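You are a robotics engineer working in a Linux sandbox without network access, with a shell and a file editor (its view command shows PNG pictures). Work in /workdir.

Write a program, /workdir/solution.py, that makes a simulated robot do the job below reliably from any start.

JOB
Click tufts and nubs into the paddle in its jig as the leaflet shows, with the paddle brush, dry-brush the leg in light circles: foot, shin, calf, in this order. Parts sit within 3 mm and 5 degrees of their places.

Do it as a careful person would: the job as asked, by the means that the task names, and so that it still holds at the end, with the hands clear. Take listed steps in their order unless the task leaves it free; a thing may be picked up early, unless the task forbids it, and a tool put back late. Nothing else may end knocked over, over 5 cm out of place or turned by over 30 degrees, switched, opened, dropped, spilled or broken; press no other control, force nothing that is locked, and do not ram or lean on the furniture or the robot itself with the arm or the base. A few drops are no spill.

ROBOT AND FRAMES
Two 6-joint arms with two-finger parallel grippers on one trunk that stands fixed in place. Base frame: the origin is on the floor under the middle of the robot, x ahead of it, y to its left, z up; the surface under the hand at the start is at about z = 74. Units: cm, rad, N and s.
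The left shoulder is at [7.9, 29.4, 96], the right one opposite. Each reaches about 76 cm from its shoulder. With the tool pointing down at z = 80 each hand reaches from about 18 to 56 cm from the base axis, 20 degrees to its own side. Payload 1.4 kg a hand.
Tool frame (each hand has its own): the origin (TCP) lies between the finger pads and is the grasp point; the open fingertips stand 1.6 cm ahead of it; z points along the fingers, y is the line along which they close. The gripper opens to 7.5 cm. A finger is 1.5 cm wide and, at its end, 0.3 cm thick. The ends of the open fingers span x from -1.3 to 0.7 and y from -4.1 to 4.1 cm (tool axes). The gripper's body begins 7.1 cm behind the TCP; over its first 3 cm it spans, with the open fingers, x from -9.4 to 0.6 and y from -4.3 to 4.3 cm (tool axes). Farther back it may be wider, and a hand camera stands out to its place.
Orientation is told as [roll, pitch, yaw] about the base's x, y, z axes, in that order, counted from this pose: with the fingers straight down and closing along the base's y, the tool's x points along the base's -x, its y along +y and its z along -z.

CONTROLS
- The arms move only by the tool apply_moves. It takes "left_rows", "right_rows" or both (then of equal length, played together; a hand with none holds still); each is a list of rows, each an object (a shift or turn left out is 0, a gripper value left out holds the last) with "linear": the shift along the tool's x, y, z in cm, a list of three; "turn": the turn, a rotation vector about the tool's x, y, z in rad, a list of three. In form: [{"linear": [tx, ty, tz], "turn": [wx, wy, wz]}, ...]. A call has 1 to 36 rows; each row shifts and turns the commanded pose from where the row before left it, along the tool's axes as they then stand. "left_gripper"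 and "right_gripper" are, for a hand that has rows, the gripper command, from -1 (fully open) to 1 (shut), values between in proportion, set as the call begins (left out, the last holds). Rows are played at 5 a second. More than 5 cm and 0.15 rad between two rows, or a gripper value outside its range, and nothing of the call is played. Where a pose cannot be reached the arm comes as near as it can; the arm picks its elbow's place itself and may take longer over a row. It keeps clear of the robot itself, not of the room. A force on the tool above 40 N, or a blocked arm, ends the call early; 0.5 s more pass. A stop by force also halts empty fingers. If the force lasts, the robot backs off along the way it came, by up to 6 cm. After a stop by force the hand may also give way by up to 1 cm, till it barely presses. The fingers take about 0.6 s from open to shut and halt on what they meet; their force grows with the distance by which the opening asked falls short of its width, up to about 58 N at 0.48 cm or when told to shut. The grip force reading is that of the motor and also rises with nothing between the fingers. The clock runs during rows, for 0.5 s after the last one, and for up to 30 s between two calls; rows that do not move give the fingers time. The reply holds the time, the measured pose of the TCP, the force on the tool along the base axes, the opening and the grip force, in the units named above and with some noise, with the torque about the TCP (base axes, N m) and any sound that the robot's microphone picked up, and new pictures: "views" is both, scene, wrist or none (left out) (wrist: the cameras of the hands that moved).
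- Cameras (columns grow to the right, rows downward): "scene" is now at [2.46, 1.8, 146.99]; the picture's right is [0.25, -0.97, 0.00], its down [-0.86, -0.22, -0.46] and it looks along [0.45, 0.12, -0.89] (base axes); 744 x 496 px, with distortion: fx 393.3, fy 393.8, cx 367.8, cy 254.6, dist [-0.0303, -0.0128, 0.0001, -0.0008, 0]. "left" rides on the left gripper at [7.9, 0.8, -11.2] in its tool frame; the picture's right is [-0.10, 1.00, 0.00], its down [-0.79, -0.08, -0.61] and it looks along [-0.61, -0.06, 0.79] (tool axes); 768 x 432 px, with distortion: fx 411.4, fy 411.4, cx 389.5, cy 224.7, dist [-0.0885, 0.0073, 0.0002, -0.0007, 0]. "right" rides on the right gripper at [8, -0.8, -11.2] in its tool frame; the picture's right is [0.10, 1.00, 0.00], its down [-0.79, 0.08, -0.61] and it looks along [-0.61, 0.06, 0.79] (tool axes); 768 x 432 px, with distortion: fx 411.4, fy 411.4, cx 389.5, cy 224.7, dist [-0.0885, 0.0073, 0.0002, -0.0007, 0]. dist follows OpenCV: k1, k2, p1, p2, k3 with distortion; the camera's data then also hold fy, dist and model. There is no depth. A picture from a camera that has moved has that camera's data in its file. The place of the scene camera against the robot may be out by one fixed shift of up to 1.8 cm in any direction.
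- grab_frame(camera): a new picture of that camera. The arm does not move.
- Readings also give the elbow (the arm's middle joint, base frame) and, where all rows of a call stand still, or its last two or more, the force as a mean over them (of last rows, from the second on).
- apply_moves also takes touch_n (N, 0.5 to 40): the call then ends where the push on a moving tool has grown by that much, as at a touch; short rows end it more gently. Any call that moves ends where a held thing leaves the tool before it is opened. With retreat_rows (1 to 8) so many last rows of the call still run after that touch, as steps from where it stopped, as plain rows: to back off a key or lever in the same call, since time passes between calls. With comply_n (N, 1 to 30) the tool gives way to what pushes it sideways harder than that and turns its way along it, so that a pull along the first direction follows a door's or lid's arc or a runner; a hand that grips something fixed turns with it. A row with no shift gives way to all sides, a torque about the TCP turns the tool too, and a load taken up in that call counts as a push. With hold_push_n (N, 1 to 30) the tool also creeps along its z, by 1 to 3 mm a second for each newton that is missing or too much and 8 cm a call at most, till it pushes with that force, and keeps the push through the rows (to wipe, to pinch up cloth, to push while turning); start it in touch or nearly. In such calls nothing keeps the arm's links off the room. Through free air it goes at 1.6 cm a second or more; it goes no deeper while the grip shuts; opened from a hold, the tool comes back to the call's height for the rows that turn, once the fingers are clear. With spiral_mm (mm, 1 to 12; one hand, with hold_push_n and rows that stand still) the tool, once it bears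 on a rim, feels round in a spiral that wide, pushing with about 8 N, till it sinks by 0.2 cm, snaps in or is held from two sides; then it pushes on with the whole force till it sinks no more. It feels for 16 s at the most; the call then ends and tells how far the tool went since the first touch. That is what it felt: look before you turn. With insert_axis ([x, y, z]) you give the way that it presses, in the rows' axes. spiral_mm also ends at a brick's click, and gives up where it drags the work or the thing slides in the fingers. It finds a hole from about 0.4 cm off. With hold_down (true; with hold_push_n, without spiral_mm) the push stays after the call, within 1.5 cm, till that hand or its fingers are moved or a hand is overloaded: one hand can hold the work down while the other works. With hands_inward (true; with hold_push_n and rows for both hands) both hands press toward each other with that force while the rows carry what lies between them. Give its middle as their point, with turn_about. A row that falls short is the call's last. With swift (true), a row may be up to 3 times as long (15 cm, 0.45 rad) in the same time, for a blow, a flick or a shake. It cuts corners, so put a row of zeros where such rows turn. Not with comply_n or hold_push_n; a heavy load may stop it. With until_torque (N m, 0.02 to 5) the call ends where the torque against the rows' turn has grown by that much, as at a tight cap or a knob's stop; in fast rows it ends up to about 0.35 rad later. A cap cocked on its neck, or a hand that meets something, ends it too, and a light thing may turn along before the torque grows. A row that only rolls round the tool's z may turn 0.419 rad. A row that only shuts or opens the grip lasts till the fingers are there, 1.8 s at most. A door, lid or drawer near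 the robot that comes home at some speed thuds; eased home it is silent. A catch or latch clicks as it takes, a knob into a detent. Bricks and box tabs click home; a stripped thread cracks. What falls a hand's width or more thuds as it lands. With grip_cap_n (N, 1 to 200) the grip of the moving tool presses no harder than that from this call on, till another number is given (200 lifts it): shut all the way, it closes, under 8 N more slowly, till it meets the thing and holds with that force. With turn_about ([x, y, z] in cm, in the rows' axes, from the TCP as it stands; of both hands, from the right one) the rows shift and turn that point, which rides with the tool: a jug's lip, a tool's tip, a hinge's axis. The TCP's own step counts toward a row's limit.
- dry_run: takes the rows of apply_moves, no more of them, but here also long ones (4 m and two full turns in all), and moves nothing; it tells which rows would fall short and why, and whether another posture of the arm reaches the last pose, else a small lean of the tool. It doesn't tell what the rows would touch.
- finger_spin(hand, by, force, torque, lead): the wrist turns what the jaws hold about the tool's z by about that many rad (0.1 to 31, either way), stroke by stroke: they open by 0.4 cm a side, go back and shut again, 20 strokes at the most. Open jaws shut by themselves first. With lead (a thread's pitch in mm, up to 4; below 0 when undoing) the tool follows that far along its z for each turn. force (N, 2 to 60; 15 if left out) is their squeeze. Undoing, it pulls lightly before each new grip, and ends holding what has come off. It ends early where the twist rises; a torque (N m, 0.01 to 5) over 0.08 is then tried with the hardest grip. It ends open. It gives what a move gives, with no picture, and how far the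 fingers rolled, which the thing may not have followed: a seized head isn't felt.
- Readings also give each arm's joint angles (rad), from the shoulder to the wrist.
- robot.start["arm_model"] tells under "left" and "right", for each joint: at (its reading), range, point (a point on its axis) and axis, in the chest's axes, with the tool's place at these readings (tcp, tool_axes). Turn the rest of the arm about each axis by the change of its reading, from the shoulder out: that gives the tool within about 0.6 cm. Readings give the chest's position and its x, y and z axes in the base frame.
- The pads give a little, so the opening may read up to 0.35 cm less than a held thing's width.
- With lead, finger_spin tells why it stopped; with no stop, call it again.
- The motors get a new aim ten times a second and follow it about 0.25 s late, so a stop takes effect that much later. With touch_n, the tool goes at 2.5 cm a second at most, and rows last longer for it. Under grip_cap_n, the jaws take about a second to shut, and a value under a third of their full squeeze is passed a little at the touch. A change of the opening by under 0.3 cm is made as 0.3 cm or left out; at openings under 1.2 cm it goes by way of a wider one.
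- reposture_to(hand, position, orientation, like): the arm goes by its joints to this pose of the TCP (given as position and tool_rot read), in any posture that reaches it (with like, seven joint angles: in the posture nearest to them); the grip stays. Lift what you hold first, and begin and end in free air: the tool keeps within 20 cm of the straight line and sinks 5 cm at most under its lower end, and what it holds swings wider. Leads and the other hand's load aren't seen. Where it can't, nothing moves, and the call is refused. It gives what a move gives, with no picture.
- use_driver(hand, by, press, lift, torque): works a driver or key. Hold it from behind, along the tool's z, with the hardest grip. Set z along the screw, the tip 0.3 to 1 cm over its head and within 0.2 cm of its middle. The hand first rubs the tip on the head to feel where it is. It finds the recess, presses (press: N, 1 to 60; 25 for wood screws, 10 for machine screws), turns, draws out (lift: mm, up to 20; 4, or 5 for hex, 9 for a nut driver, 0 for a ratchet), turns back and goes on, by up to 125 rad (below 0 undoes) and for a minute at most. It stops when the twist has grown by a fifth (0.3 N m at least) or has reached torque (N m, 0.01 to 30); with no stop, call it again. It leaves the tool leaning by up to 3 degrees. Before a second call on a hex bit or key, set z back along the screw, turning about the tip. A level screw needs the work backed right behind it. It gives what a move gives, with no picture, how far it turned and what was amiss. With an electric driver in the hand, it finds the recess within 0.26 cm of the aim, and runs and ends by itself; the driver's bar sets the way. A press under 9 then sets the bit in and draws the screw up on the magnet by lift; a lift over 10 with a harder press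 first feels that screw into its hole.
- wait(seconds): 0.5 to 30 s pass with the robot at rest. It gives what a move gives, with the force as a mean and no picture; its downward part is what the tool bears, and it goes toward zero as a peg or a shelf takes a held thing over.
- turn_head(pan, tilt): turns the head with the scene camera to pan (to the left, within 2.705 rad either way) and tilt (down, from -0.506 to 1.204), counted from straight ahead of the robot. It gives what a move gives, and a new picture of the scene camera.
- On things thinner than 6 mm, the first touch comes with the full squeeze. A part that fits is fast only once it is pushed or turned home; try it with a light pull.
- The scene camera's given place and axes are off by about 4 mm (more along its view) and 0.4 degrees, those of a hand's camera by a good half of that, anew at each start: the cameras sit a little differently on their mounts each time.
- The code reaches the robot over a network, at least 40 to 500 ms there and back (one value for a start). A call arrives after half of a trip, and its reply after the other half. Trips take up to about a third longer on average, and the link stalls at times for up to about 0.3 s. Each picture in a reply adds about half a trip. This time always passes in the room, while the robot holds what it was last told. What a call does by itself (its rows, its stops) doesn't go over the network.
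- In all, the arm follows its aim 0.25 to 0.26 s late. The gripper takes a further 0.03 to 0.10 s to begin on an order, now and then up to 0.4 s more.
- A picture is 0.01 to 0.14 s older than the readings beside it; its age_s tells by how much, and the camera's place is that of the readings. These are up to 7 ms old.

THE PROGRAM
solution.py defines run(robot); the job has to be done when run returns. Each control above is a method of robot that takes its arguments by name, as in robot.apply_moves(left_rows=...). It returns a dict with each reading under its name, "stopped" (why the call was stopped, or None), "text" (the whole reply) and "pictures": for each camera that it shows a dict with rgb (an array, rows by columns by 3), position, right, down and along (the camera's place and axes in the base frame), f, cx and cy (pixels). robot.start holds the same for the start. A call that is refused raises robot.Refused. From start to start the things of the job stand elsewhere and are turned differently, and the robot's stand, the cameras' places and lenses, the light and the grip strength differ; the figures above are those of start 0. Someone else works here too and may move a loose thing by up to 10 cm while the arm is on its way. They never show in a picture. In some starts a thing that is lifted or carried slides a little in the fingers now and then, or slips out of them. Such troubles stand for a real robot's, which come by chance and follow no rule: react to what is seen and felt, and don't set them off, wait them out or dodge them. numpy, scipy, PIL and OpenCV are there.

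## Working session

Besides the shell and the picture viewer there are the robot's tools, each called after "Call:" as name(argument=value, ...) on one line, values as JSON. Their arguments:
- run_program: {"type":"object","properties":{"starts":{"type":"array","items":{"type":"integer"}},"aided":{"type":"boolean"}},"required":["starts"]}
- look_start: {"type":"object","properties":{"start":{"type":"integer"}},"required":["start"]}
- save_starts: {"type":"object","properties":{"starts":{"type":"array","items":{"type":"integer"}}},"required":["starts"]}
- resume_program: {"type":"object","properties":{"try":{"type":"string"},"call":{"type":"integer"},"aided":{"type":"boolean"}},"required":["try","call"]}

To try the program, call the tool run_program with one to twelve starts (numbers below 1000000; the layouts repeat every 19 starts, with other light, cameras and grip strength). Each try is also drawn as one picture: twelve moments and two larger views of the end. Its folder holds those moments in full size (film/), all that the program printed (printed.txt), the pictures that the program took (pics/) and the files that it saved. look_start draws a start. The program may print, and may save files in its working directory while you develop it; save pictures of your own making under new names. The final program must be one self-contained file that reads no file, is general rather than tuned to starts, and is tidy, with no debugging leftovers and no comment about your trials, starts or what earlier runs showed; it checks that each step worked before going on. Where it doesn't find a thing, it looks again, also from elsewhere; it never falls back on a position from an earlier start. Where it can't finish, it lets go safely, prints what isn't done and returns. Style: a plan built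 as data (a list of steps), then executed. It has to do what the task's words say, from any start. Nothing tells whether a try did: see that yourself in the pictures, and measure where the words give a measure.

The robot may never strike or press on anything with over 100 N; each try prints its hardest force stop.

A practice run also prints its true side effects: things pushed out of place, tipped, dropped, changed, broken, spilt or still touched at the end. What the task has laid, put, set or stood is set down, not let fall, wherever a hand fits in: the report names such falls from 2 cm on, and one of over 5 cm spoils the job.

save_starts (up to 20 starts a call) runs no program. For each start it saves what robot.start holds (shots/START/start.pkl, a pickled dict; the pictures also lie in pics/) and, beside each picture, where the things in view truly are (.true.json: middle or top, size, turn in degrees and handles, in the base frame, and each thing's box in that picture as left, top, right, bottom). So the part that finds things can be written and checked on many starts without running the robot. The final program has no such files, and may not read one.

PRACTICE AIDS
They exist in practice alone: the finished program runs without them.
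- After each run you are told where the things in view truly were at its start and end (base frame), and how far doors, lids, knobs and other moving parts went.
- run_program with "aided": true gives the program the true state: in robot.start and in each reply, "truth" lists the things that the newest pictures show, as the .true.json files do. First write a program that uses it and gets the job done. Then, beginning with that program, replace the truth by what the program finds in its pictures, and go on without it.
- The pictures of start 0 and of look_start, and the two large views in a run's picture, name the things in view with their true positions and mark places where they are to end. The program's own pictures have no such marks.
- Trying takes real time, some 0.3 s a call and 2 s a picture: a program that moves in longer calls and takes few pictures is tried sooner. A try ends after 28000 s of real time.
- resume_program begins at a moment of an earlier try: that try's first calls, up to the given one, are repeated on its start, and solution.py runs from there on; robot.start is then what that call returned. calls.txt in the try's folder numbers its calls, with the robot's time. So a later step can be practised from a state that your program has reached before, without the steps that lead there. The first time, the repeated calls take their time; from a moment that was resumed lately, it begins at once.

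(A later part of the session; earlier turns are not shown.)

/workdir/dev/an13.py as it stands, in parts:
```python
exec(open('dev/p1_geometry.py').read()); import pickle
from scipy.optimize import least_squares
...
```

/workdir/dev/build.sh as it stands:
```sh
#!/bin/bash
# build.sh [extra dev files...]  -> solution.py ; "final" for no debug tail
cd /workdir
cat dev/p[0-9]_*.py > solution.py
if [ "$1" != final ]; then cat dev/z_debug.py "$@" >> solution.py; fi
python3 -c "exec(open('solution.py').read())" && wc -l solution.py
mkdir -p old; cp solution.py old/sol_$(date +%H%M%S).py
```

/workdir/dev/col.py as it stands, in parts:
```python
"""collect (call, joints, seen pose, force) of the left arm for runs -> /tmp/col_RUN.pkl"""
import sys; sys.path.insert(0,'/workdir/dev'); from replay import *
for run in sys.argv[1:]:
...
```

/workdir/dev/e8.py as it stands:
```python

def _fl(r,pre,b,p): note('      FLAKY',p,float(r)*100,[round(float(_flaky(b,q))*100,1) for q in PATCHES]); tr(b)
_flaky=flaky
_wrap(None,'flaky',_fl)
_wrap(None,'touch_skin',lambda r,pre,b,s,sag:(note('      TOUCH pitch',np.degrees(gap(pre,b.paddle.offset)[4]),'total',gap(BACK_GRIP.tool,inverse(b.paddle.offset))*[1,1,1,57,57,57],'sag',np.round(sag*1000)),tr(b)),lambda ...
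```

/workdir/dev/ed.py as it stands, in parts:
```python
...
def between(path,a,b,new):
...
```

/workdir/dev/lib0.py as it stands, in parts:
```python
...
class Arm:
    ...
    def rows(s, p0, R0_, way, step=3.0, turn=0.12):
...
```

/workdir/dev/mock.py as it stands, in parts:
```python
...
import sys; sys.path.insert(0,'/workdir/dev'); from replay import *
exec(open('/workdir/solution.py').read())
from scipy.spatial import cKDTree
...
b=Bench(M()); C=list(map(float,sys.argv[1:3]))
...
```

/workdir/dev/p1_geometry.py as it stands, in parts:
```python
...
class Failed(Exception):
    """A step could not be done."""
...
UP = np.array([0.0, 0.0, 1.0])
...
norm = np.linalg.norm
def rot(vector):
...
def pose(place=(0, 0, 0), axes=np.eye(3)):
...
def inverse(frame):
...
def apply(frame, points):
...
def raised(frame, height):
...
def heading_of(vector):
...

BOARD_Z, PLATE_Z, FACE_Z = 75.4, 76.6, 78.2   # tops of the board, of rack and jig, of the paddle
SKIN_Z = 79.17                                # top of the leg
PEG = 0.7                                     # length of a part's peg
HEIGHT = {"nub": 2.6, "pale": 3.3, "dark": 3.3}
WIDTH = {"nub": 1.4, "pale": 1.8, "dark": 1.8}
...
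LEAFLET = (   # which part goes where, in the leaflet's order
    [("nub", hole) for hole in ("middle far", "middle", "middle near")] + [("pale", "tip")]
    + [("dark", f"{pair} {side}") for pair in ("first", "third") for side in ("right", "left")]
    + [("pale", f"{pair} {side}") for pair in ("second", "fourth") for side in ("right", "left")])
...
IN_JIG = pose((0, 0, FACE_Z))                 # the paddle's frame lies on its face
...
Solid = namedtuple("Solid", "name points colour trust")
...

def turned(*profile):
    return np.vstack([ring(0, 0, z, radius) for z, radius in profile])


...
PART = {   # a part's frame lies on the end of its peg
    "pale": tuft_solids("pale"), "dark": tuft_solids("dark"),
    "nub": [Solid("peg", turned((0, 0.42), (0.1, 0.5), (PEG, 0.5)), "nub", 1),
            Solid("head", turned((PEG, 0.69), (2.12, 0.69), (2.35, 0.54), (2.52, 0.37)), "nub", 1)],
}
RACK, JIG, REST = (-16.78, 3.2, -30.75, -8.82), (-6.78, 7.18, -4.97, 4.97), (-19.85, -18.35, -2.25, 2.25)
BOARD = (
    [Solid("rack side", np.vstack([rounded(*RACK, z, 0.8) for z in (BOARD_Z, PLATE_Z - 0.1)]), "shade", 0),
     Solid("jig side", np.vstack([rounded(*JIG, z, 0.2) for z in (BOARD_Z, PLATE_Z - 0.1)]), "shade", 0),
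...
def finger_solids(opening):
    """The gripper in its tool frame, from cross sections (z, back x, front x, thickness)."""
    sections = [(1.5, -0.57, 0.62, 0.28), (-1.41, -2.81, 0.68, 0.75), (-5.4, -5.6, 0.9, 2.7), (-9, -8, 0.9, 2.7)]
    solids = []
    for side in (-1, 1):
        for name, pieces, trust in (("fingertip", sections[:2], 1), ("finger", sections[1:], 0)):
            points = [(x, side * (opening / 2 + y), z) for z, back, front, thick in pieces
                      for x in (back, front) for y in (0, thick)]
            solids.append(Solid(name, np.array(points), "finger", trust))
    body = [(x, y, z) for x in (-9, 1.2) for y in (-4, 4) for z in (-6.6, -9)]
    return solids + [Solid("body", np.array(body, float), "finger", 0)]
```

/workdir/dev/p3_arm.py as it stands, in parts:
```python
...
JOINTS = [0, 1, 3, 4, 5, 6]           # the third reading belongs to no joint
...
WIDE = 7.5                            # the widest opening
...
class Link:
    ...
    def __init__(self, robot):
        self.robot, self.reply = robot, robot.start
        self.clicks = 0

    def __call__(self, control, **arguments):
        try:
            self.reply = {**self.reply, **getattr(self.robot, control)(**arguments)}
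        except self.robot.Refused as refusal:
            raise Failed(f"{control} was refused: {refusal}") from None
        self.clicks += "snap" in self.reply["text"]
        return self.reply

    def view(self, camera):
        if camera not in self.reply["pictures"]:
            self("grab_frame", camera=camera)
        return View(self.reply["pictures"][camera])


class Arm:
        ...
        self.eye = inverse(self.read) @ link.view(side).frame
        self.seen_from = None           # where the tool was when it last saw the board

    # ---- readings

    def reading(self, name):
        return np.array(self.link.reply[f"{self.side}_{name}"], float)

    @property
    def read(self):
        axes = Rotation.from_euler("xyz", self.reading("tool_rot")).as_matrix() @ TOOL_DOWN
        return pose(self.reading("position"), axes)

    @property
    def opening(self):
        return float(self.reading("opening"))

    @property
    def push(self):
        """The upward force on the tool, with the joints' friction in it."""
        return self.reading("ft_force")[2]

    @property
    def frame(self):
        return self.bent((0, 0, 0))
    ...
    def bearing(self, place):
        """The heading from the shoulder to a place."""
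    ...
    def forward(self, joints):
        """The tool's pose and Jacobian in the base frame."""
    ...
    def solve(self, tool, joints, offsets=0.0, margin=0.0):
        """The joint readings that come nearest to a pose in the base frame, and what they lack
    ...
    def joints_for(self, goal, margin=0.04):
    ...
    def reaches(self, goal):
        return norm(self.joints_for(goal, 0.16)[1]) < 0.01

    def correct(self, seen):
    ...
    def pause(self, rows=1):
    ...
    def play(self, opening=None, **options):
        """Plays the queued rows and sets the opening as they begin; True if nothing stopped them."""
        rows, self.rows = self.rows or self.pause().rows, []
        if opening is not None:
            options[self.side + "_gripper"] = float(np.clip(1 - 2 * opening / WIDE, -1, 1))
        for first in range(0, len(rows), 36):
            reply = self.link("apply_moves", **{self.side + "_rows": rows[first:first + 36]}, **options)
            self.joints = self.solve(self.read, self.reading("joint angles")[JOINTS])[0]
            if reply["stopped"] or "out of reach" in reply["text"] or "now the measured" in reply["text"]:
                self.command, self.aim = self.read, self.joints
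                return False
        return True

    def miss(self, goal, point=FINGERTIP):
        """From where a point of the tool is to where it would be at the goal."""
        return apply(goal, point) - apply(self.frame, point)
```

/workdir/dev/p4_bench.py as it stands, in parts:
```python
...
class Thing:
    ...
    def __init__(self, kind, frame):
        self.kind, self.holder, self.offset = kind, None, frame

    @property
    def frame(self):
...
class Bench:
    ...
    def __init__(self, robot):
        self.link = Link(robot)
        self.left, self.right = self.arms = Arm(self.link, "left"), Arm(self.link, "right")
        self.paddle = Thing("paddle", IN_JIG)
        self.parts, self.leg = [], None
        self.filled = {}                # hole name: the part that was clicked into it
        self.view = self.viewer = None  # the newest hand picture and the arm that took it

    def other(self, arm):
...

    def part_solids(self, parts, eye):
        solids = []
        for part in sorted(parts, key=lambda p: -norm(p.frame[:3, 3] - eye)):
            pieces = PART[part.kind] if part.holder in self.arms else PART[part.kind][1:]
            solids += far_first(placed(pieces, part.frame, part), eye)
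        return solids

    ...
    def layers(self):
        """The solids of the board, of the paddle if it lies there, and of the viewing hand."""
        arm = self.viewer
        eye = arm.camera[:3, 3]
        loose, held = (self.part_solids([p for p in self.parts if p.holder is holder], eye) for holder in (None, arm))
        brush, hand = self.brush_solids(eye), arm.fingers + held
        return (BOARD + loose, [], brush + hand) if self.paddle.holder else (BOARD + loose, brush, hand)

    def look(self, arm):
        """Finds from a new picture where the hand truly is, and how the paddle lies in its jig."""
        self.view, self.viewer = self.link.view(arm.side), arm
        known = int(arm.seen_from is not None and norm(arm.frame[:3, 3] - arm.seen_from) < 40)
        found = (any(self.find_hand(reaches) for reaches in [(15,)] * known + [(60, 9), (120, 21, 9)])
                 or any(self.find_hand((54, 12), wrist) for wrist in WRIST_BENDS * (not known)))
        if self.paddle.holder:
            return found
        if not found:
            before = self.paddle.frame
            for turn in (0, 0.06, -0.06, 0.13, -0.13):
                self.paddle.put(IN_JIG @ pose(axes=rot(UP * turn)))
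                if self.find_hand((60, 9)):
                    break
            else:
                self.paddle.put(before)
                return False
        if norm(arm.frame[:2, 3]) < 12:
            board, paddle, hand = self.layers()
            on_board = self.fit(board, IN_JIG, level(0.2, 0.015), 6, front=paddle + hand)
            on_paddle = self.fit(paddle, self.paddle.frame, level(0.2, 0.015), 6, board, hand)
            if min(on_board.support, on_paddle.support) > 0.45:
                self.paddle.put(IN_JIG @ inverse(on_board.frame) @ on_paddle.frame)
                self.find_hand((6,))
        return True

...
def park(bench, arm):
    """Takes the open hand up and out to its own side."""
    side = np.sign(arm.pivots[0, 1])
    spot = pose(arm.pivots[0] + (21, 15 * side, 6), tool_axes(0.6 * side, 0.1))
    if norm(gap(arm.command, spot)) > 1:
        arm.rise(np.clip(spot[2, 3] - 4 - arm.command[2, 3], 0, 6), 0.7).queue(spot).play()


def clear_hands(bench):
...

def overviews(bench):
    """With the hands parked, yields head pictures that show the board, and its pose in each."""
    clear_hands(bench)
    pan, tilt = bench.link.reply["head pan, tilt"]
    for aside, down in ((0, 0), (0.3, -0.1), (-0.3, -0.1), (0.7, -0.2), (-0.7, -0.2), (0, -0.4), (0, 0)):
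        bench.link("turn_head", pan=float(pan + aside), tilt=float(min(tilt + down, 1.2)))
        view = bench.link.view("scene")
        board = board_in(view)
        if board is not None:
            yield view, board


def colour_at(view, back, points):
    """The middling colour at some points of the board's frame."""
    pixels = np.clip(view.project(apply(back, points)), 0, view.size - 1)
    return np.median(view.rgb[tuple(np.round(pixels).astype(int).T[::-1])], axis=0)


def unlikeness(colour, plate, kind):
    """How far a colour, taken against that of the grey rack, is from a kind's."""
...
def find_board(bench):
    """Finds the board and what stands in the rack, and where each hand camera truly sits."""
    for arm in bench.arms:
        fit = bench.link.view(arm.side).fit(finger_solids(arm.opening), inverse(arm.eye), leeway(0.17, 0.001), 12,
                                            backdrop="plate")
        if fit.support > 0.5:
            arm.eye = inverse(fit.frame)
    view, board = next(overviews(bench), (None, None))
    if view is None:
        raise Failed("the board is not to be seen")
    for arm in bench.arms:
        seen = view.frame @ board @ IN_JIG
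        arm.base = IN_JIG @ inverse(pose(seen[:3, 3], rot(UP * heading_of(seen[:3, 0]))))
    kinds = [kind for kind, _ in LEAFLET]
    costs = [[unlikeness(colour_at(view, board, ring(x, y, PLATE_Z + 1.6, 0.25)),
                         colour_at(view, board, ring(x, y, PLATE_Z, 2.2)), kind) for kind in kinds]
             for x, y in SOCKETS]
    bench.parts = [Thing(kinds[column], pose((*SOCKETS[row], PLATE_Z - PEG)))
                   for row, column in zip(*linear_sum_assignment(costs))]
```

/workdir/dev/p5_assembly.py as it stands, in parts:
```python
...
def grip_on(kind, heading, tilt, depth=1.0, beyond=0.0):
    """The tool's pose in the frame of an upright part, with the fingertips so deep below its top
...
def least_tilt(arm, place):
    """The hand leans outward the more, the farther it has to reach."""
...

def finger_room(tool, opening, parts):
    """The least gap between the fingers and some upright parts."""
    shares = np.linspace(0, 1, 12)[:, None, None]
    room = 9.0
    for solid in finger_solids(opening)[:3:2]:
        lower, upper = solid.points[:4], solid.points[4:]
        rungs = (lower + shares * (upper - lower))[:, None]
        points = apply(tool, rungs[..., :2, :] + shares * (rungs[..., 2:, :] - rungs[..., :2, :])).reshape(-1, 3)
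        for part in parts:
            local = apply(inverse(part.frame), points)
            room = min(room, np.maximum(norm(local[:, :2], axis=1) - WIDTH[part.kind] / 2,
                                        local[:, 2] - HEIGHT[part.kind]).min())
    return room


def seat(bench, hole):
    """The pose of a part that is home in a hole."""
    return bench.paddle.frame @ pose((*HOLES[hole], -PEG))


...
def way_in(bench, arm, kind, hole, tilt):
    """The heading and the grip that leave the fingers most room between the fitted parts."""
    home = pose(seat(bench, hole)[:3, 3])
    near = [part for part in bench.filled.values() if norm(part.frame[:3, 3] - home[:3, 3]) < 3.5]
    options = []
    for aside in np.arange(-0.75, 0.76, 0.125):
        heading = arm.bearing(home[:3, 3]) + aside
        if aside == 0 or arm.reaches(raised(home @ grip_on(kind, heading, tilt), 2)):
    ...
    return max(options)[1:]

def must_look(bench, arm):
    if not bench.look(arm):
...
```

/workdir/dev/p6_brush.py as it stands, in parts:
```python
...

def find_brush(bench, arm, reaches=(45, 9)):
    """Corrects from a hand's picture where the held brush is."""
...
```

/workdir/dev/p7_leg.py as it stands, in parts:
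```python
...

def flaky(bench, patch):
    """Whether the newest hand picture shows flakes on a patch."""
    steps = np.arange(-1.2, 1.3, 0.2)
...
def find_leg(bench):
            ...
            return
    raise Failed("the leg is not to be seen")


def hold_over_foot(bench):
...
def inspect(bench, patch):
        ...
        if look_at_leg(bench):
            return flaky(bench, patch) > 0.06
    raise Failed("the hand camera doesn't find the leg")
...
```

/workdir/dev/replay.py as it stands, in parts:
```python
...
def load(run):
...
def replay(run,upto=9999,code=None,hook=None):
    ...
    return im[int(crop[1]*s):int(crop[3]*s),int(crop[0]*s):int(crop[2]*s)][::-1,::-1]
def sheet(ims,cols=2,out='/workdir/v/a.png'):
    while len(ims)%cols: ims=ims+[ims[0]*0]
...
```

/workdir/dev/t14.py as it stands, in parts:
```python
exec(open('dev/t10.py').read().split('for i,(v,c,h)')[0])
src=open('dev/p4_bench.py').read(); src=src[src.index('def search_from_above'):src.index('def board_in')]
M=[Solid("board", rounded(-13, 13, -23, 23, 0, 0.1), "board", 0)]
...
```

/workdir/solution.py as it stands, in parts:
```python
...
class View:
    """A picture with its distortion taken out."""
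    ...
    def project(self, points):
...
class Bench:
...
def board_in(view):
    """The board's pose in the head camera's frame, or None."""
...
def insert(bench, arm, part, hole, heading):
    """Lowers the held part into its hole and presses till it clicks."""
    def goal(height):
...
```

```bash
cd /workdir; python3 dev/ins.py 009 016 | sed 's/np.float64//g' ; grep -h "first touch" runs/016*/notes.txt runs/009*/notes.txt | cut -c1-170; cat runs/016_start106/printed.txt; python3 - <<'E'
import json,glob
f=sorted(glob.glob('/workdir/shots/*/pics/*scene.true.json'))
print(len(f))
for x in f[:19:3]:
    d=json.load(open(x)); d=d if isinstance(d,list) else d.get('things',d)
    print(x.split('/')[3],[(t['name'],t.get('centre'),t.get('size')) for t in d if 'tuft' not in t['name'] and 'nub' not in t['name']])
E
```

```text
q3 0 0.75 tilt 0 n 1 aims 3.0 drift [-0.02  0.04] [0. 0.] miss 0
q3 0 0.75 tilt 0.35 n 6 aims 4.0 drift [-0.04 -0.01] [0.17 0.06] miss 0
q3 0 0.75 tilt 0.5 n 2 aims 4.5 drift [0.02 0.08] [0.04 0.02] miss 0
q3 0.75 0.85 tilt 0 n 5 aims 3.2 drift [-0.06  0.04] [0.12 0.07] miss 1
q3 0.75 0.85 tilt 0.35 n 5 aims 3.4 drift [ 0.05 -0.03] [0.14 0.09] miss 1
q3 0.75 0.85 tilt 0.5 n 5 aims 4.6 drift [-0.07 -0.02] [0.11 0.07] miss 0
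q3 0.85 1 tilt 0 n 7 aims 2.6 drift [0.01 0.02] [0.06 0.04] miss 1
q3 0.85 1 tilt 0.35 n 8 aims 3.9 drift [-0.03  0.01] [0.19 0.07] miss 2
q3 0.85 1 tilt 0.5 n 12 aims 4.2 drift [-0.03 -0.03] [0.18 0.1 ] miss 0
q3 1 1.2 tilt 0 n 12 aims 2.7 drift [-0.06  0.03] [0.08 0.06] miss 1
q3 1 1.2 tilt 0.35 n 5 aims 2.2 drift [-0.   -0.06] [0.02 0.06] miss 0
q3 1 1.2 tilt 0.5 n 6 aims 3.2 drift [ 0.05 -0.  ] [0.21 0.08] miss 1
q3 1.2 1.5 tilt 0 n 48 aims 2.0 drift [-0.01  0.01] [0.06 0.05] miss 0
q3 1.2 1.5 tilt 0.35 n 3 aims 1.7 drift [0.03 0.02] [0.04 0.02] miss 0
q3 1.2 1.5 tilt 0.5 n 3 aims 1.7 drift [0.03 0.  ] [0.02 0.05] miss 0
q3 1.5 3 tilt 0 n 52 aims 1.7 drift [-0.    0.01] [0.07 0.05] miss 1
q3 1.5 3 tilt 0.35 n 10 aims 1.6 drift [0.01 0.03] [0.09 0.04] miss 0
q3 1.5 3 tilt 0.5 n 4 aims 1.8 drift [0.02 0.01] [0.13 0.03] miss 1
('t21', 'l', 0.34, 0.841, 2, (-0.09), (-0.01), (-0.31), (0.1), (0.6), 11.3)
('t34', 'l', 0.34, 1.67, 3, (0.05), (-0.01), (0.03), (0.02), (0.46), 3.5)
('t35', 'l', 0.61, 1.073, 1, (0.03), (-0.0), (0.41), (-0.04), (0.57), 11.0)
('t35', 'l', 0.73, 1.635, 2, (-0.01), (-0.05), (0.23), (0.01), (0.73), 15.0)
('104', 'r', 0.43, 0.766, 5, (-0.07), (-0.09), (-0.04), (-0.03), (0.77), 10.3)
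('105', 'r', 0.43, 0.918, 5, (-0.06), (-0.05), (0.01), (-0.01), (0.46), 1.3)
('110', 'l', 0.28, 1.126, 2, (0.03), (0.07), (-0.22), (0.17), (0.66), 13.6)
('111', 'l', 0.37, 0.909, 3, (-0.08), (0.01), (-0.51), (0.16), (0.72), 15.2)
('111', 'l', 0.28, 0.878, 1, (1.82), (-0.83), (1.84), (-0.79), (0.82), 4.8)
  #144 p123 t316.4  R4 open 1.62 F[-2.2, -0.1, 4.4] the right tool went since the first touch: [-0.04, -0.03, -0.52] | heard: snap | stopped in row 4 (right hand): it san
  #147 p125 t348.7  R4 open 1.60 F[1.8, 1.1, 11.6] the right tool went since the first touch: [0.04, -0.03, -0.07]
  #188 p160 t458.0  R4 open 1.63 F[-4.9, -3.2, 5.8] the right tool went since the first touch: [0.03, 0.0, -0.04]
  #64 p55 t145.6  L4 open 1.60 F[3.8, -1.9, 5.9] the left tool went since the first touch: [-0.11, -0.3, -0.76] | heard: snap | stopped in row 4 (left hand): it sank and 
  #135 p118 t308.7  L4 open 1.63 F[4.7, -1.1, 9.6] the left tool went since the first touch: [0.01, -0.02, -0.03]
  #157 p138 t373.7  L4 open 1.63 F[-2.3, 1.2, 6.4] the left tool went since the first touch: [0.02, 0.02, -0.11]
  #134 p115 t291.8  L4 open 1.62 F[-1.1, -0.5, 5.4] the left tool went since the first touch: [0.36, -0.1, -0.74] | heard: snap | stopped in row 4 (left hand): it sank an
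  #32 p29 t92.0  L4 open 1.23 F[-2.1, 0.2, 10.2] the left tool went since the first touch: [0.02, -0.05, -0.03]
  #70 p61 t151.2  L4 open 1.63 F[-2.4, -0.3, 5.3] the left tool went since the first touch: [-0.09, 0.38, -0.78] | heard: snap | stopped in row 4 (left hand): it sank and
  #133 p114 t284.0  L4 open 1.60 F[-6.5, 1.1, 5.3] the left tool went since the first touch: [-0.2, 0.08, -0.66] | stopped in row 4 (left hand): it sank and bears again, 
Could not click a nub part into the middle far hole: the part slipped out.
Not done: click a nub part into the middle far hole; click a nub part into the middle hole; click a nub part into the middle near hole; click a pale part into the tip hole; click a dark part into the first right hole; click a dark part into the first left hole; click a dark part into the third right hole; click a dark part into the third left hole; click a pale part into the second right hole; click a pale part into the second left hole; click a pale part into the fourth right hole; click a pale part into the fourth left hole; find the leg; take the brush; turn the bristles down; bring the brush to the leg; brush the foot; brush the shin; brush the calf; take the brush from the leg; turn the bristles up; put the brush back; take the hands away.
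19
0 [('paddle brush', [39.3, 15.3, 77.4], [7.9, 26.5, 1.6]), ('practice leg', [39.5, 44.3, 77.3], [40.0, 20.0, 3.8]), ('brush work board', [39.5, 23.8, 75.7], [84.0, 31.0, 3.5]), ('purple face cloth', [30.3, -36.5, 76.8], None)]
11 [('paddle brush', [39.3, 15.3, 77.4], [7.9, 26.5, 1.6]), ('practice leg', [39.5, 44.3, 77.3], [40.0, 20.0, 3.8]), ('purple face cloth', [30.2, -36.6, 76.8], None), ('brush work board', [39.5, 23.8, 75.7], [84.0, 31.0, 3.5])]
14 [('paddle brush', [39.3, 20.3, 77.4], [7.9, 26.5, 1.6]), ('practice leg', [39.5, 49.3, 77.3], [40.0, 20.0, 3.8]), ('brush work board', [39.5, 28.8, 75.7], [84.0, 31.0, 3.5]), ('purple face cloth', [30.3, -31.5, 76.8], None)]
17 [('paddle brush', [44.3, 10.3, 77.4], [7.9, 26.5, 1.6]), ('practice leg', [41.1, 39.1, 77.3], [40.0, 20.0, 3.8]), ('brush work board', [44.5, 18.8, 75.7], [84.0, 31.0, 3.5]), ('purple face cloth', [35.3, -41.5, 76.8], None)]
3 [('paddle brush', [39.3, 15.3, 77.4], [7.9, 26.5, 1.6]), ('practice leg', [39.5, 44.3, 77.3], [40.0, 20.0, 3.8]), ('purple face cloth', [30.3, -36.5, 76.8], None), ('brush work board', [39.5, 23.8, 75.7], [84.0, 31.0, 3.5])]
6 [('paddle brush', [39.3, 15.3, 77.4], [7.9, 26.5, 1.6]), ('practice leg', [39.5, 44.3, 77.3], [40.0, 20.0, 3.8]), ('brush work board', [39.5, 23.8, 75.7], [84.0, 31.0, 3.5]), ('purple face cloth', [30.3, -36.5, 76.8], None)]
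9 [('paddle brush', [39.3, 15.3, 77.4], [7.9, 26.5, 1.6]), ('practice leg', [39.5, 44.3, 77.3], [40.0, 20.0, 3.8]), ('brush work board', [39.5, 23.8, 75.7], [84.0, 31.0, 3.5]), ('purple face cloth', [30.3, -36.5, 76.8], None)]
```

```bash
cd /workdir; cp -r dev dev_016; python3 - <<'E'
import sys; sys.path.insert(0,'dev'); from ed import *
# ---- geometry
sub('p1_geometry.py','''BOARD_Z, PLATE_Z, FACE_Z = 75.4, 76.6, 78.2   # tops of the board, of rack and jig, of the paddle
SKIN_Z = 79.17                                # top of the leg
''','''TABLE_Z, BOARD_Z, PLATE_Z = 74.0, 75.4, 76.6  # tops of the table, of the board, of rack and jig
FACE_Z, SKIN_Z = 78.2, 79.17                  # tops of the paddle and of the leg
''')
sub('p1_geometry.py','''def turned(*profile):''','''def box(*spans):
    return np.array(list(product(*spans)), float)


def turned(*profile):''')
sub('p1_geometry.py','''BOARD = (
''','''PLANK = Solid("plank", box((-21.4, 7.9), (-32.4, 49.5), [BOARD_Z]), "board", 0)
BOARD = (
''')
sub('p1_geometry.py','''    body = [(x, y, z) for x in (-9, 1.2) for y in (-4, 4) for z in (-6.6, -9)]
    return solids + [Solid("body", np.array(body, float), "finger", 0)]
''','''    return solids + [Solid("body", box((-9, 1.2), (-4, 4), (-6.6, -9)), "finger", 0)]


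def hand_points(opening):
    """Points all over the fingers, the gripper's body and its camera, with a little to spare."""
    pieces = [s.points - (s.points < 0) * (0.35, 0, 0) for s in finger_solids(opening)[:4]]
    pieces += [box((-9.9, 1.2), (-4.8, 4.8), (-6.6, -11)), box((5.5, 10.5), (-3.4, 3.4), (-9.5, -13.5))]
    shares = np.linspace(0, 0.5, 7)[:, None, None, None]
    return np.vstack([(piece + shares * (piece[:, None] - piece)).reshape(-1, 3) for piece in pieces])
''')
# ---- arm
sub('p3_arm.py','''        self.clicks = 0
''','''        self.clicks = 0                 # parts heard to snap in, less those heard to pop out
''')
sub('p3_arm.py','''self.clicks += "snap" in self.reply["text"]''','''self.clicks += self.reply["text"].count("snap") - self.reply["text"].count("pop")''')
sub('p3_arm.py','''        return norm(self.joints_for(goal, 0.16)[1]) < 0.01
''','''        """Whether the joints have room to spare there, as they are read and as they truly stand."""
        joints, lack = self.joints_for(goal, 0.16)
        truly = pose(self.forward(joints)[0][:3, 3], self.base[:3, :3].T @ goal[:3, :3])
        return norm(lack) < 0.01 and norm(self.solve(truly, joints, margin=0.08)[1]) < 0.01
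''')
between('p3_arm.py','''        """Plays the queued rows''','''    def miss(''','''        """Plays the queued rows and sets the opening as they begin."""
        rows, self.rows = self.rows or self.pause().rows, []
        if opening is not None:
            options[self.side + "_gripper"] = float(np.clip(1 - 2 * opening / WIDE, -1, 1))
        for first in range(0, len(rows), 36):
            reply = self.link("apply_moves", **{self.side + "_rows": rows[first:first + 36]}, **options)
            self.joints = self.solve(self.read, self.reading("joint angles")[JOINTS])[0]
            if reply["stopped"] or "out of reach" in reply["text"]:
                self.command, self.aim = self.read, self.joints
                break
        if reply["stopped"]:
            raise Failed(f"the {self.side} arm was stopped ({reply['stopped']})")

''')
E
python3 - <<'E'
import pickle
L=pickle.load(open('/workdir/runs/016_start106/log.pkl','rb')); print(repr(L[12][2]['stopped']))
E
cat > /workdir/dev/t19.py <<'E'
import sys; sys.path.insert(0,'/workdir/dev'); from replay import *
import cv2
G={}; exec(open('/workdir/solution.py').read(),G); globals().update({k:v for k,v in G.items() if k[0]!='_'})
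L=load('016_start106'); p=[r['pictures']['scene'] for c,k,r in L if 'scene' in r['pictures']][1]
v=View(p); B=board_in(v)
for z,name in ((75.4,'a'),):
    g=np.stack(np.meshgrid(np.arange(20,-35,-.1),np.arange(55,-60,-.1),[z],indexing='ij'),-1)[:,:,0]
    im=cv2.remap(v.rgb,v.project(apply(B,g)).astype(np.float32),None,cv2.INTER_CUBIC)
    for x in range(-30,20,10): cv2.line(im,(0,(20-x)*10),(1200,(20-x)*10),(255,0,0)); cv2.putText(im,str(x),(0,(20-x)*10),0,.5,(255,255,0))
    for y in range(-50,60,10): cv2.line(im,((55-y)*10,0),((55-y)*10,600),(255,0,0)); cv2.putText(im,str(y),((55-y)*10,12),0,.5,(255,255,0))
    Image.fromarray(im).save('/workdir/v/a.png')
E
cd /workdir; dev/build.sh dev/r0.py dev/e8.py; python3 dev/t19.py
```

```text
'stopped in row 10 (left hand): the held thing left the tool; the commanded pose is now the measured one'
1323 solution.py
```

View /workdir/v/a.png

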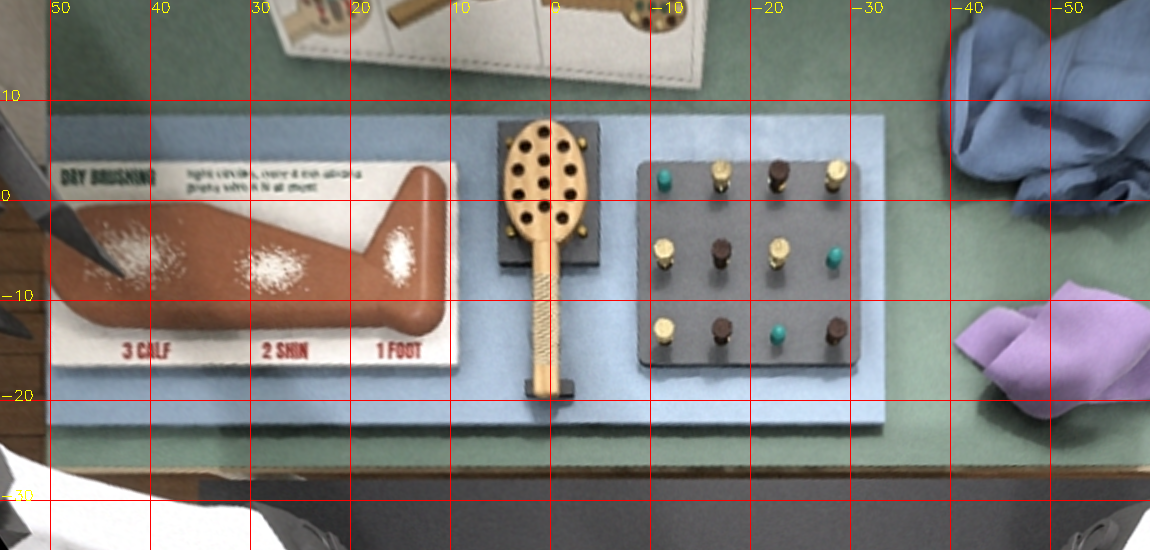

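```bash
cd /workdir; python3 - <<'E'
import sys; sys.path.insert(0,'dev'); from ed import *
sub('p1_geometry.py','box((-21.4, 7.9), (-32.4, 49.5), [BOARD_Z])','box((-22.4, 8.5), (-33.4, 50.5), [BOARD_Z])')
sub('p3_arm.py','''raise Failed(f"the {self.side} arm was stopped ({reply['stopped']})")''','''raise Failed(reply["stopped"].split(";")[0])''')
# ---- bench
sub('p4_bench.py','''        self.kind, self.holder, self.offset = kind, None, frame
''','''        self.kind, self.holder, self.offset = kind, None, frame
        self.astray = False             # whether it has to be looked for before it is used
''')
sub('p4_bench.py','''        self.view = self.viewer = None  # the newest hand picture and the arm that took it
''','''        self.grip = None                # how the brush is held
        self.view = self.viewer = None  # the newest hand picture and the arm that took it
        self.base = pose()              # the robot's base, seen from the board, by the head camera
''')
sub('p4_bench.py','''        return (BOARD + loose, [], brush + hand) if self.paddle.holder else (BOARD + loose, brush, hand)
''','''        return (BOARD + loose, brush, hand) if self.in_jig else (BOARD + loose, [], brush + hand)
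''')
sub('p4_bench.py','''        if self.paddle.holder:
            return found
''','''        if not self.in_jig:
            return found
''')
sub('p4_bench.py','''    def part_solids(self, parts, eye):
        solids = []
        for part in sorted(parts, key=lambda p: -norm(p.frame[:3, 3] - eye)):
            pieces = PART[part.kind] if part.holder in self.arms else PART[part.kind][1:]
''','''    @property
    def in_jig(self):
        return not self.paddle.holder and not self.paddle.astray

    def part_solids(self, parts, eye):
        solids = []
        for part in sorted(parts, key=lambda p: -norm(p.frame[:3, 3] - eye)):
            pieces = PART[part.kind] if part.holder in self.arms or part.astray else PART[part.kind][1:]
''')
sub('p4_bench.py','''"""Takes the open hand up and out to its own side."""''','''"""Takes the hand up and out to its own side."""''')
between('p4_bench.py','def overviews(bench):','def colour_at','''def overviews(bench):
    """With the hands parked, yields head pictures that show the board, and its pose in each."""
    clear_hands(bench)
    pan, tilt = bench.link.robot.start["head pan, tilt"]
    for aside, down in ((0, 0), (0.3, -0.1), (-0.3, -0.1), (0.7, -0.2), (-0.7, -0.2), (0, -0.4), (0, 0)):
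        bench.link("turn_head", pan=float(pan + aside), tilt=float(min(tilt + down, 1.2)))
        view = bench.link.view("scene")
        board = board_in(view)
        if board is not None:
            seen = view.frame @ board @ IN_JIG
            base = IN_JIG @ inverse(pose(seen[:3, 3], rot(UP * heading_of(seen[:3, 0]))))
            for arm in bench.arms:
                arm.base = base @ inverse(bench.base) @ arm.base
            bench.base = base
            yield view, board
    raise Failed("the head camera doesn't find what it looks for")


''')
between('p4_bench.py','''    view, board = next(overviews(bench), (None, None))''','''    kinds = [kind''','''    view, board = next(overviews(bench))
''')
sub('p7_leg.py','''            return
    raise Failed("the leg is not to be seen")
''','''            return
''')
sub('p7_leg.py','''def flaky(bench, patch):
    """Whether the newest hand picture shows flakes on a patch."""''','''def speckle(bench, patch):
    """How speckled a patch is in the newest hand picture; bare skin is smooth."""''')
sub('p7_leg.py','return flaky(bench, patch) > 0.06','return speckle(bench, patch) > 0.06')
# ---- assembly
between('p5_assembly.py','def finger_room','def seat(','''def finger_room(points, parts):
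    """The least gap between some points of the fingers and some upright parts."""
    room = 9.0
    for part in parts:
        local = apply(inverse(part.frame), points)
        beside, above = norm(local[:, :2], axis=1) - WIDTH[part.kind] / 2, local[:, 2] - HEIGHT[part.kind]
        room = min(room, np.maximum(beside, above).min())
    return room


''')
between('p5_assembly.py','''    options = []
    for aside in''','def must_look','''    fingers = hand_points(WIDTH[kind] + 0.2)
    fingers = fingers[fingers[:, 2] > -1.4]
    options = []
    for aside in np.arange(-1.25, 1.26, 0.125):
        heading = arm.bearing(home[:3, 3]) + aside
        if aside == 0 or arm.reaches(raised(home @ grip_on(kind, heading, tilt), 2)):
            for depth, beyond in product((1.0, 1.2) if kind == "nub" else (0.8, 1.0), (-0.35, -0.15, 0.1, 0.3)):
                room = finger_room(apply(home @ grip_on(kind, heading, tilt, depth, beyond), fingers), near)
                merit = min(room, 0.5) + 0.3 * depth - 0.15 * abs(aside) - 0.2 * abs(beyond - 0.1)
                options.append((merit, heading, (tilt, depth, beyond)))
    return max(options)[1:]


''')
E
cat > dev/t20.py <<'E'
for a in b.arms:
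    b.filled={}; out=[]
    for p,(k,h) in zip(b.parts,LEAFLET):
        home=pose(seat(b,h)[:3,3]); t=least_tilt(a,home[:3,3])
        if t<1:
            hd,g=way_in(b,a,k,h,t); r=finger_room(apply(home@grip_on(k,hd,*g),hand_points(WIDTH[k]+.2)),b.filled.values())
            out.append('%s t%.2f a%.2f d%.1f b%.2f r%.2f'%(h[:2]+h.split()[-1][0],t,hd-a.bearing(home[:3,3]),g[1],g[2],r))
        b.filled[h]=p
    print(a.side,' | '.join(out[3:]))
E
sed -i 's/flaky/speckle/g' dev/e8.py; dev/build.sh dev/r0.py dev/e8.py; for c in "46.4 15.3" "56.4 20.3" "56.4 5.3"; do python3 dev/mock.py $c "$(cat dev/t20.py)" | grep -v rows; done
```

```text
1327 solution.py
left tit t0.28 a0.00 d1.0 b0.10 r0.99 | fir t0.28 a-1.25 d1.0 b0.30 r0.31 | fil t0.28 a-0.50 d1.0 b0.10 r0.28 | thr t0.28 a0.00 d1.0 b0.10 r0.56 | thl t0.28 a-0.25 d1.0 b0.10 r0.50 | ser t0.28 a0.50 d1.0 b-0.15 r0.40 | sel t0.28 a0.12 d1.0 b-0.15 r0.42 | for t0.28 a-0.12 d1.0 b0.10 r0.06 | fol t0.28 a0.12 d1.0 b-0.35 r0.19
right tit t0.70 a-0.25 d1.0 b0.30 r0.57 | fir t0.61 a0.00 d1.0 b0.10 r0.28 | fil t0.73 a0.00 d1.0 b0.10 r-0.01 | thr t0.46 a0.00 d1.0 b0.10 r0.50 | thl t0.61 a-0.25 d1.0 b0.10 r0.48 | ser t0.52 a-0.12 d0.8 b0.30 r0.12 | sel t0.67 a-0.12 d0.8 b0.30 r-0.06 | for t0.43 a0.12 d1.0 b0.10 r0.01 | fol t0.55 a-0.38 d1.0 b0.10 r0.06
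left tit t0.40 a0.00 d1.0 b0.10 r0.98 | fir t0.37 a0.50 d1.0 b-0.35 r0.13 | fil t0.34 a-0.50 d1.0 b-0.15 r0.28 | thr t0.28 a0.00 d1.0 b0.10 r0.49 | thl t0.28 a0.12 d1.0 b0.10 r0.45 | ser t0.28 a0.38 d1.0 b-0.15 r0.42 | sel t0.28 a0.00 d1.0 b-0.15 r0.42 | for t0.28 a0.50 d0.8 b-0.35 r0.26 | fol t0.28 a0.00 d1.0 b-0.35 r0.18
right 
left tit t0.58 a0.00 d1.0 b0.10 r0.65 | fir t0.55 a0.00 d1.0 b0.10 r0.00 | fil t0.49 a-0.38 d1.0 b0.10 r0.28 | thr t0.40 a0.00 d1.0 b0.10 r0.57 | thl t0.31 a-0.12 d1.0 b0.10 r0.51 | ser t0.49 a0.38 d1.0 b0.10 r0.30 | sel t0.40 a0.25 d1.0 b0.10 r0.42 | for t0.31 a0.00 d1.0 b0.10 r0.06 | fol t0.28 a0.25 d1.0 b-0.35 r0.19
right tit t0.76 a0.00 d1.0 b0.30 r0.48 | fir t0.67 a0.12 d1.0 b0.10 r0.29 | fil t0.76 a0.00 d1.0 b0.10 r0.02 | thr t0.52 a0.00 d1.0 b0.10 r0.62 | thl t0.61 a0.00 d1.0 b0.10 r0.50 | ser t0.58 a-0.25 d1.0 b0.30 r0.27 | sel t0.70 a-0.25 d1.0 b0.30 r0.06 | for t0.46 a-0.38 d1.0 b-0.35 r0.30 | fol t0.55 a-0.12 d1.0 b0.10 r0.06
```

```bash
cd /workdir; cat > dev/t21.py <<'E'
import sys; sys.path.insert(0,'/workdir/dev'); from replay import *
import re
for run in sys.argv[1:]:
    t=open(f'/workdir/runs/{run}/notes.txt').read(); L=load(run)
    first=int(re.search(r'turn the bristles down\n  #(\d+)',t)[1])
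    calls=[i for i in range(first,len(L)) if 'right' in L[i][2]['pictures']]
    def hook(i,G):
        if i in calls:
            b=G['_B'][0]; keep=b.paddle.offset,b.view,b.viewer; n=len(G['_OUT'])
            G['find_brush'](b,b.right); print(run,i,G['_OUT'][n].strip()); b.paddle.offset,b.view,b.viewer=keep
    replay(run,max(calls),hook=hook)
    for S in t.split('== turn')[1:]: print('    left:',re.findall(r'BRUSH (.*)',S)[0])
E
(python3 dev/t21.py 016_start101 016_start103 016_start100 > v/o1.txt &  python3 dev/t21.py 016_start104 016_start105 016_start107 > v/o2.txt; wait); cat v/o1.txt v/o2.txt
```

```text
016_start101 174 BRUSH True 0.82 [-0.64 -0.72 0.28 1.12 2.56 0.74]
016_start101 175 BRUSH True 0.71 [-0.72 -0.63 0.26 1.29 2.43 0.53]
016_start101 224 BRUSH True 0.82 [-0.19 -0.42 -0.55 -3.29 2.83 -0.26]
016_start101 225 BRUSH True 0.6 [-0.23 -0.49 -0.67 -1.50 2.03 0.92]
    left: True 0.99 [-0.60 -0.15 0.51 0.25 -1.27 -0.24]
    left: True 0.86 [-0.10 -0.22 -0.41 -3.16 -1.14 0.14]
016_start103 167 BRUSH True 0.85 [0.17 -0.42 -0.26 0.22 1.30 0.29]
016_start103 168 BRUSH True 0.66 [0.04 -0.05 -0.24 1.26 1.27 0.59]
016_start103 217 BRUSH True 0.84 [-0.16 -0.33 0.07 -0.06 1.21 0.13]
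016_start103 218 BRUSH True 0.75 [-0.11 -0.31 0.02 0.25 1.15 0.32]
    left: True 0.99 [0.04 0.04 -0.11 0.31 0.36 0.35]
    left: True 0.89 [-0.45 -0.18 -0.21 -2.41 -0.09 -0.64]
016_start100 166 BRUSH True 0.81 [0.16 -0.25 0.15 0.69 1.41 -0.27]
016_start100 167 BRUSH True 0.81 [0.22 -0.21 0.10 0.97 1.35 -0.52]
016_start100 218 BRUSH True 0.85 [-0.47 -0.12 0.30 0.60 -0.11 1.19]
016_start100 219 BRUSH True 0.75 [-0.36 -0.10 0.24 -0.02 0.02 0.94]
    left: True 0.99 [0.30 -0.12 -0.12 0.19 0.70 -1.22]
    left: True 0.85 [-0.91 -0.18 -0.57 -1.81 0.76 0.79]
016_start104 171 BRUSH True 0.79 [-0.07 -0.11 -0.08 0.59 1.01 -0.72]
016_start104 172 BRUSH True 0.83 [-0.12 -0.09 -0.07 0.66 1.08 -0.54]
016_start104 223 BRUSH True 0.85 [-0.29 -0.14 -0.26 -0.94 0.79 -0.62]
016_start104 224 BRUSH True 0.65 [-0.31 -0.17 -0.28 -0.41 0.56 0.02]
    left: True 0.99 [-0.19 -0.04 -0.00 -0.14 0.64 -1.03]
    left: True 0.92 [-0.51 -0.18 -0.10 -0.30 -0.32 0.26]
016_start105 219 BRUSH True 0.73 [0.29 0.63 0.20 1.61 0.93 0.03]
016_start105 220 BRUSH True 0.79 [0.67 0.28 0.12 0.47 1.05 -1.64]
016_start105 268 BRUSH True 0.85 [-0.84 0.13 0.53 0.73 0.29 0.38]
016_start105 269 BRUSH True 0.85 [-0.76 0.22 0.34 1.22 0.21 0.26]
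    left: True 0.99 [1.12 -0.18 -0.37 -0.06 1.76 -1.89]
    left: True 0.8 [-1.25 -0.23 -0.55 -1.37 -0.14 0.76]
016_start107 177 BRUSH True 0.81 [0.35 -0.18 -0.19 -0.47 1.16 -0.91]
016_start107 178 BRUSH True 0.86 [0.25 -0.02 -0.16 0.60 0.98 -1.05]
016_start107 231 BRUSH True 0.82 [-0.12 -0.09 0.20 1.25 0.78 -0.95]
016_start107 232 BRUSH True 0.75 [-0.16 -0.01 0.12 1.41 0.78 -0.76]
    left: True 0.99 [0.43 -0.14 -0.18 0.13 1.20 -1.44]
    left: True 0.83 [-0.49 0.18 -0.08 0.74 -0.81 0.53]
```

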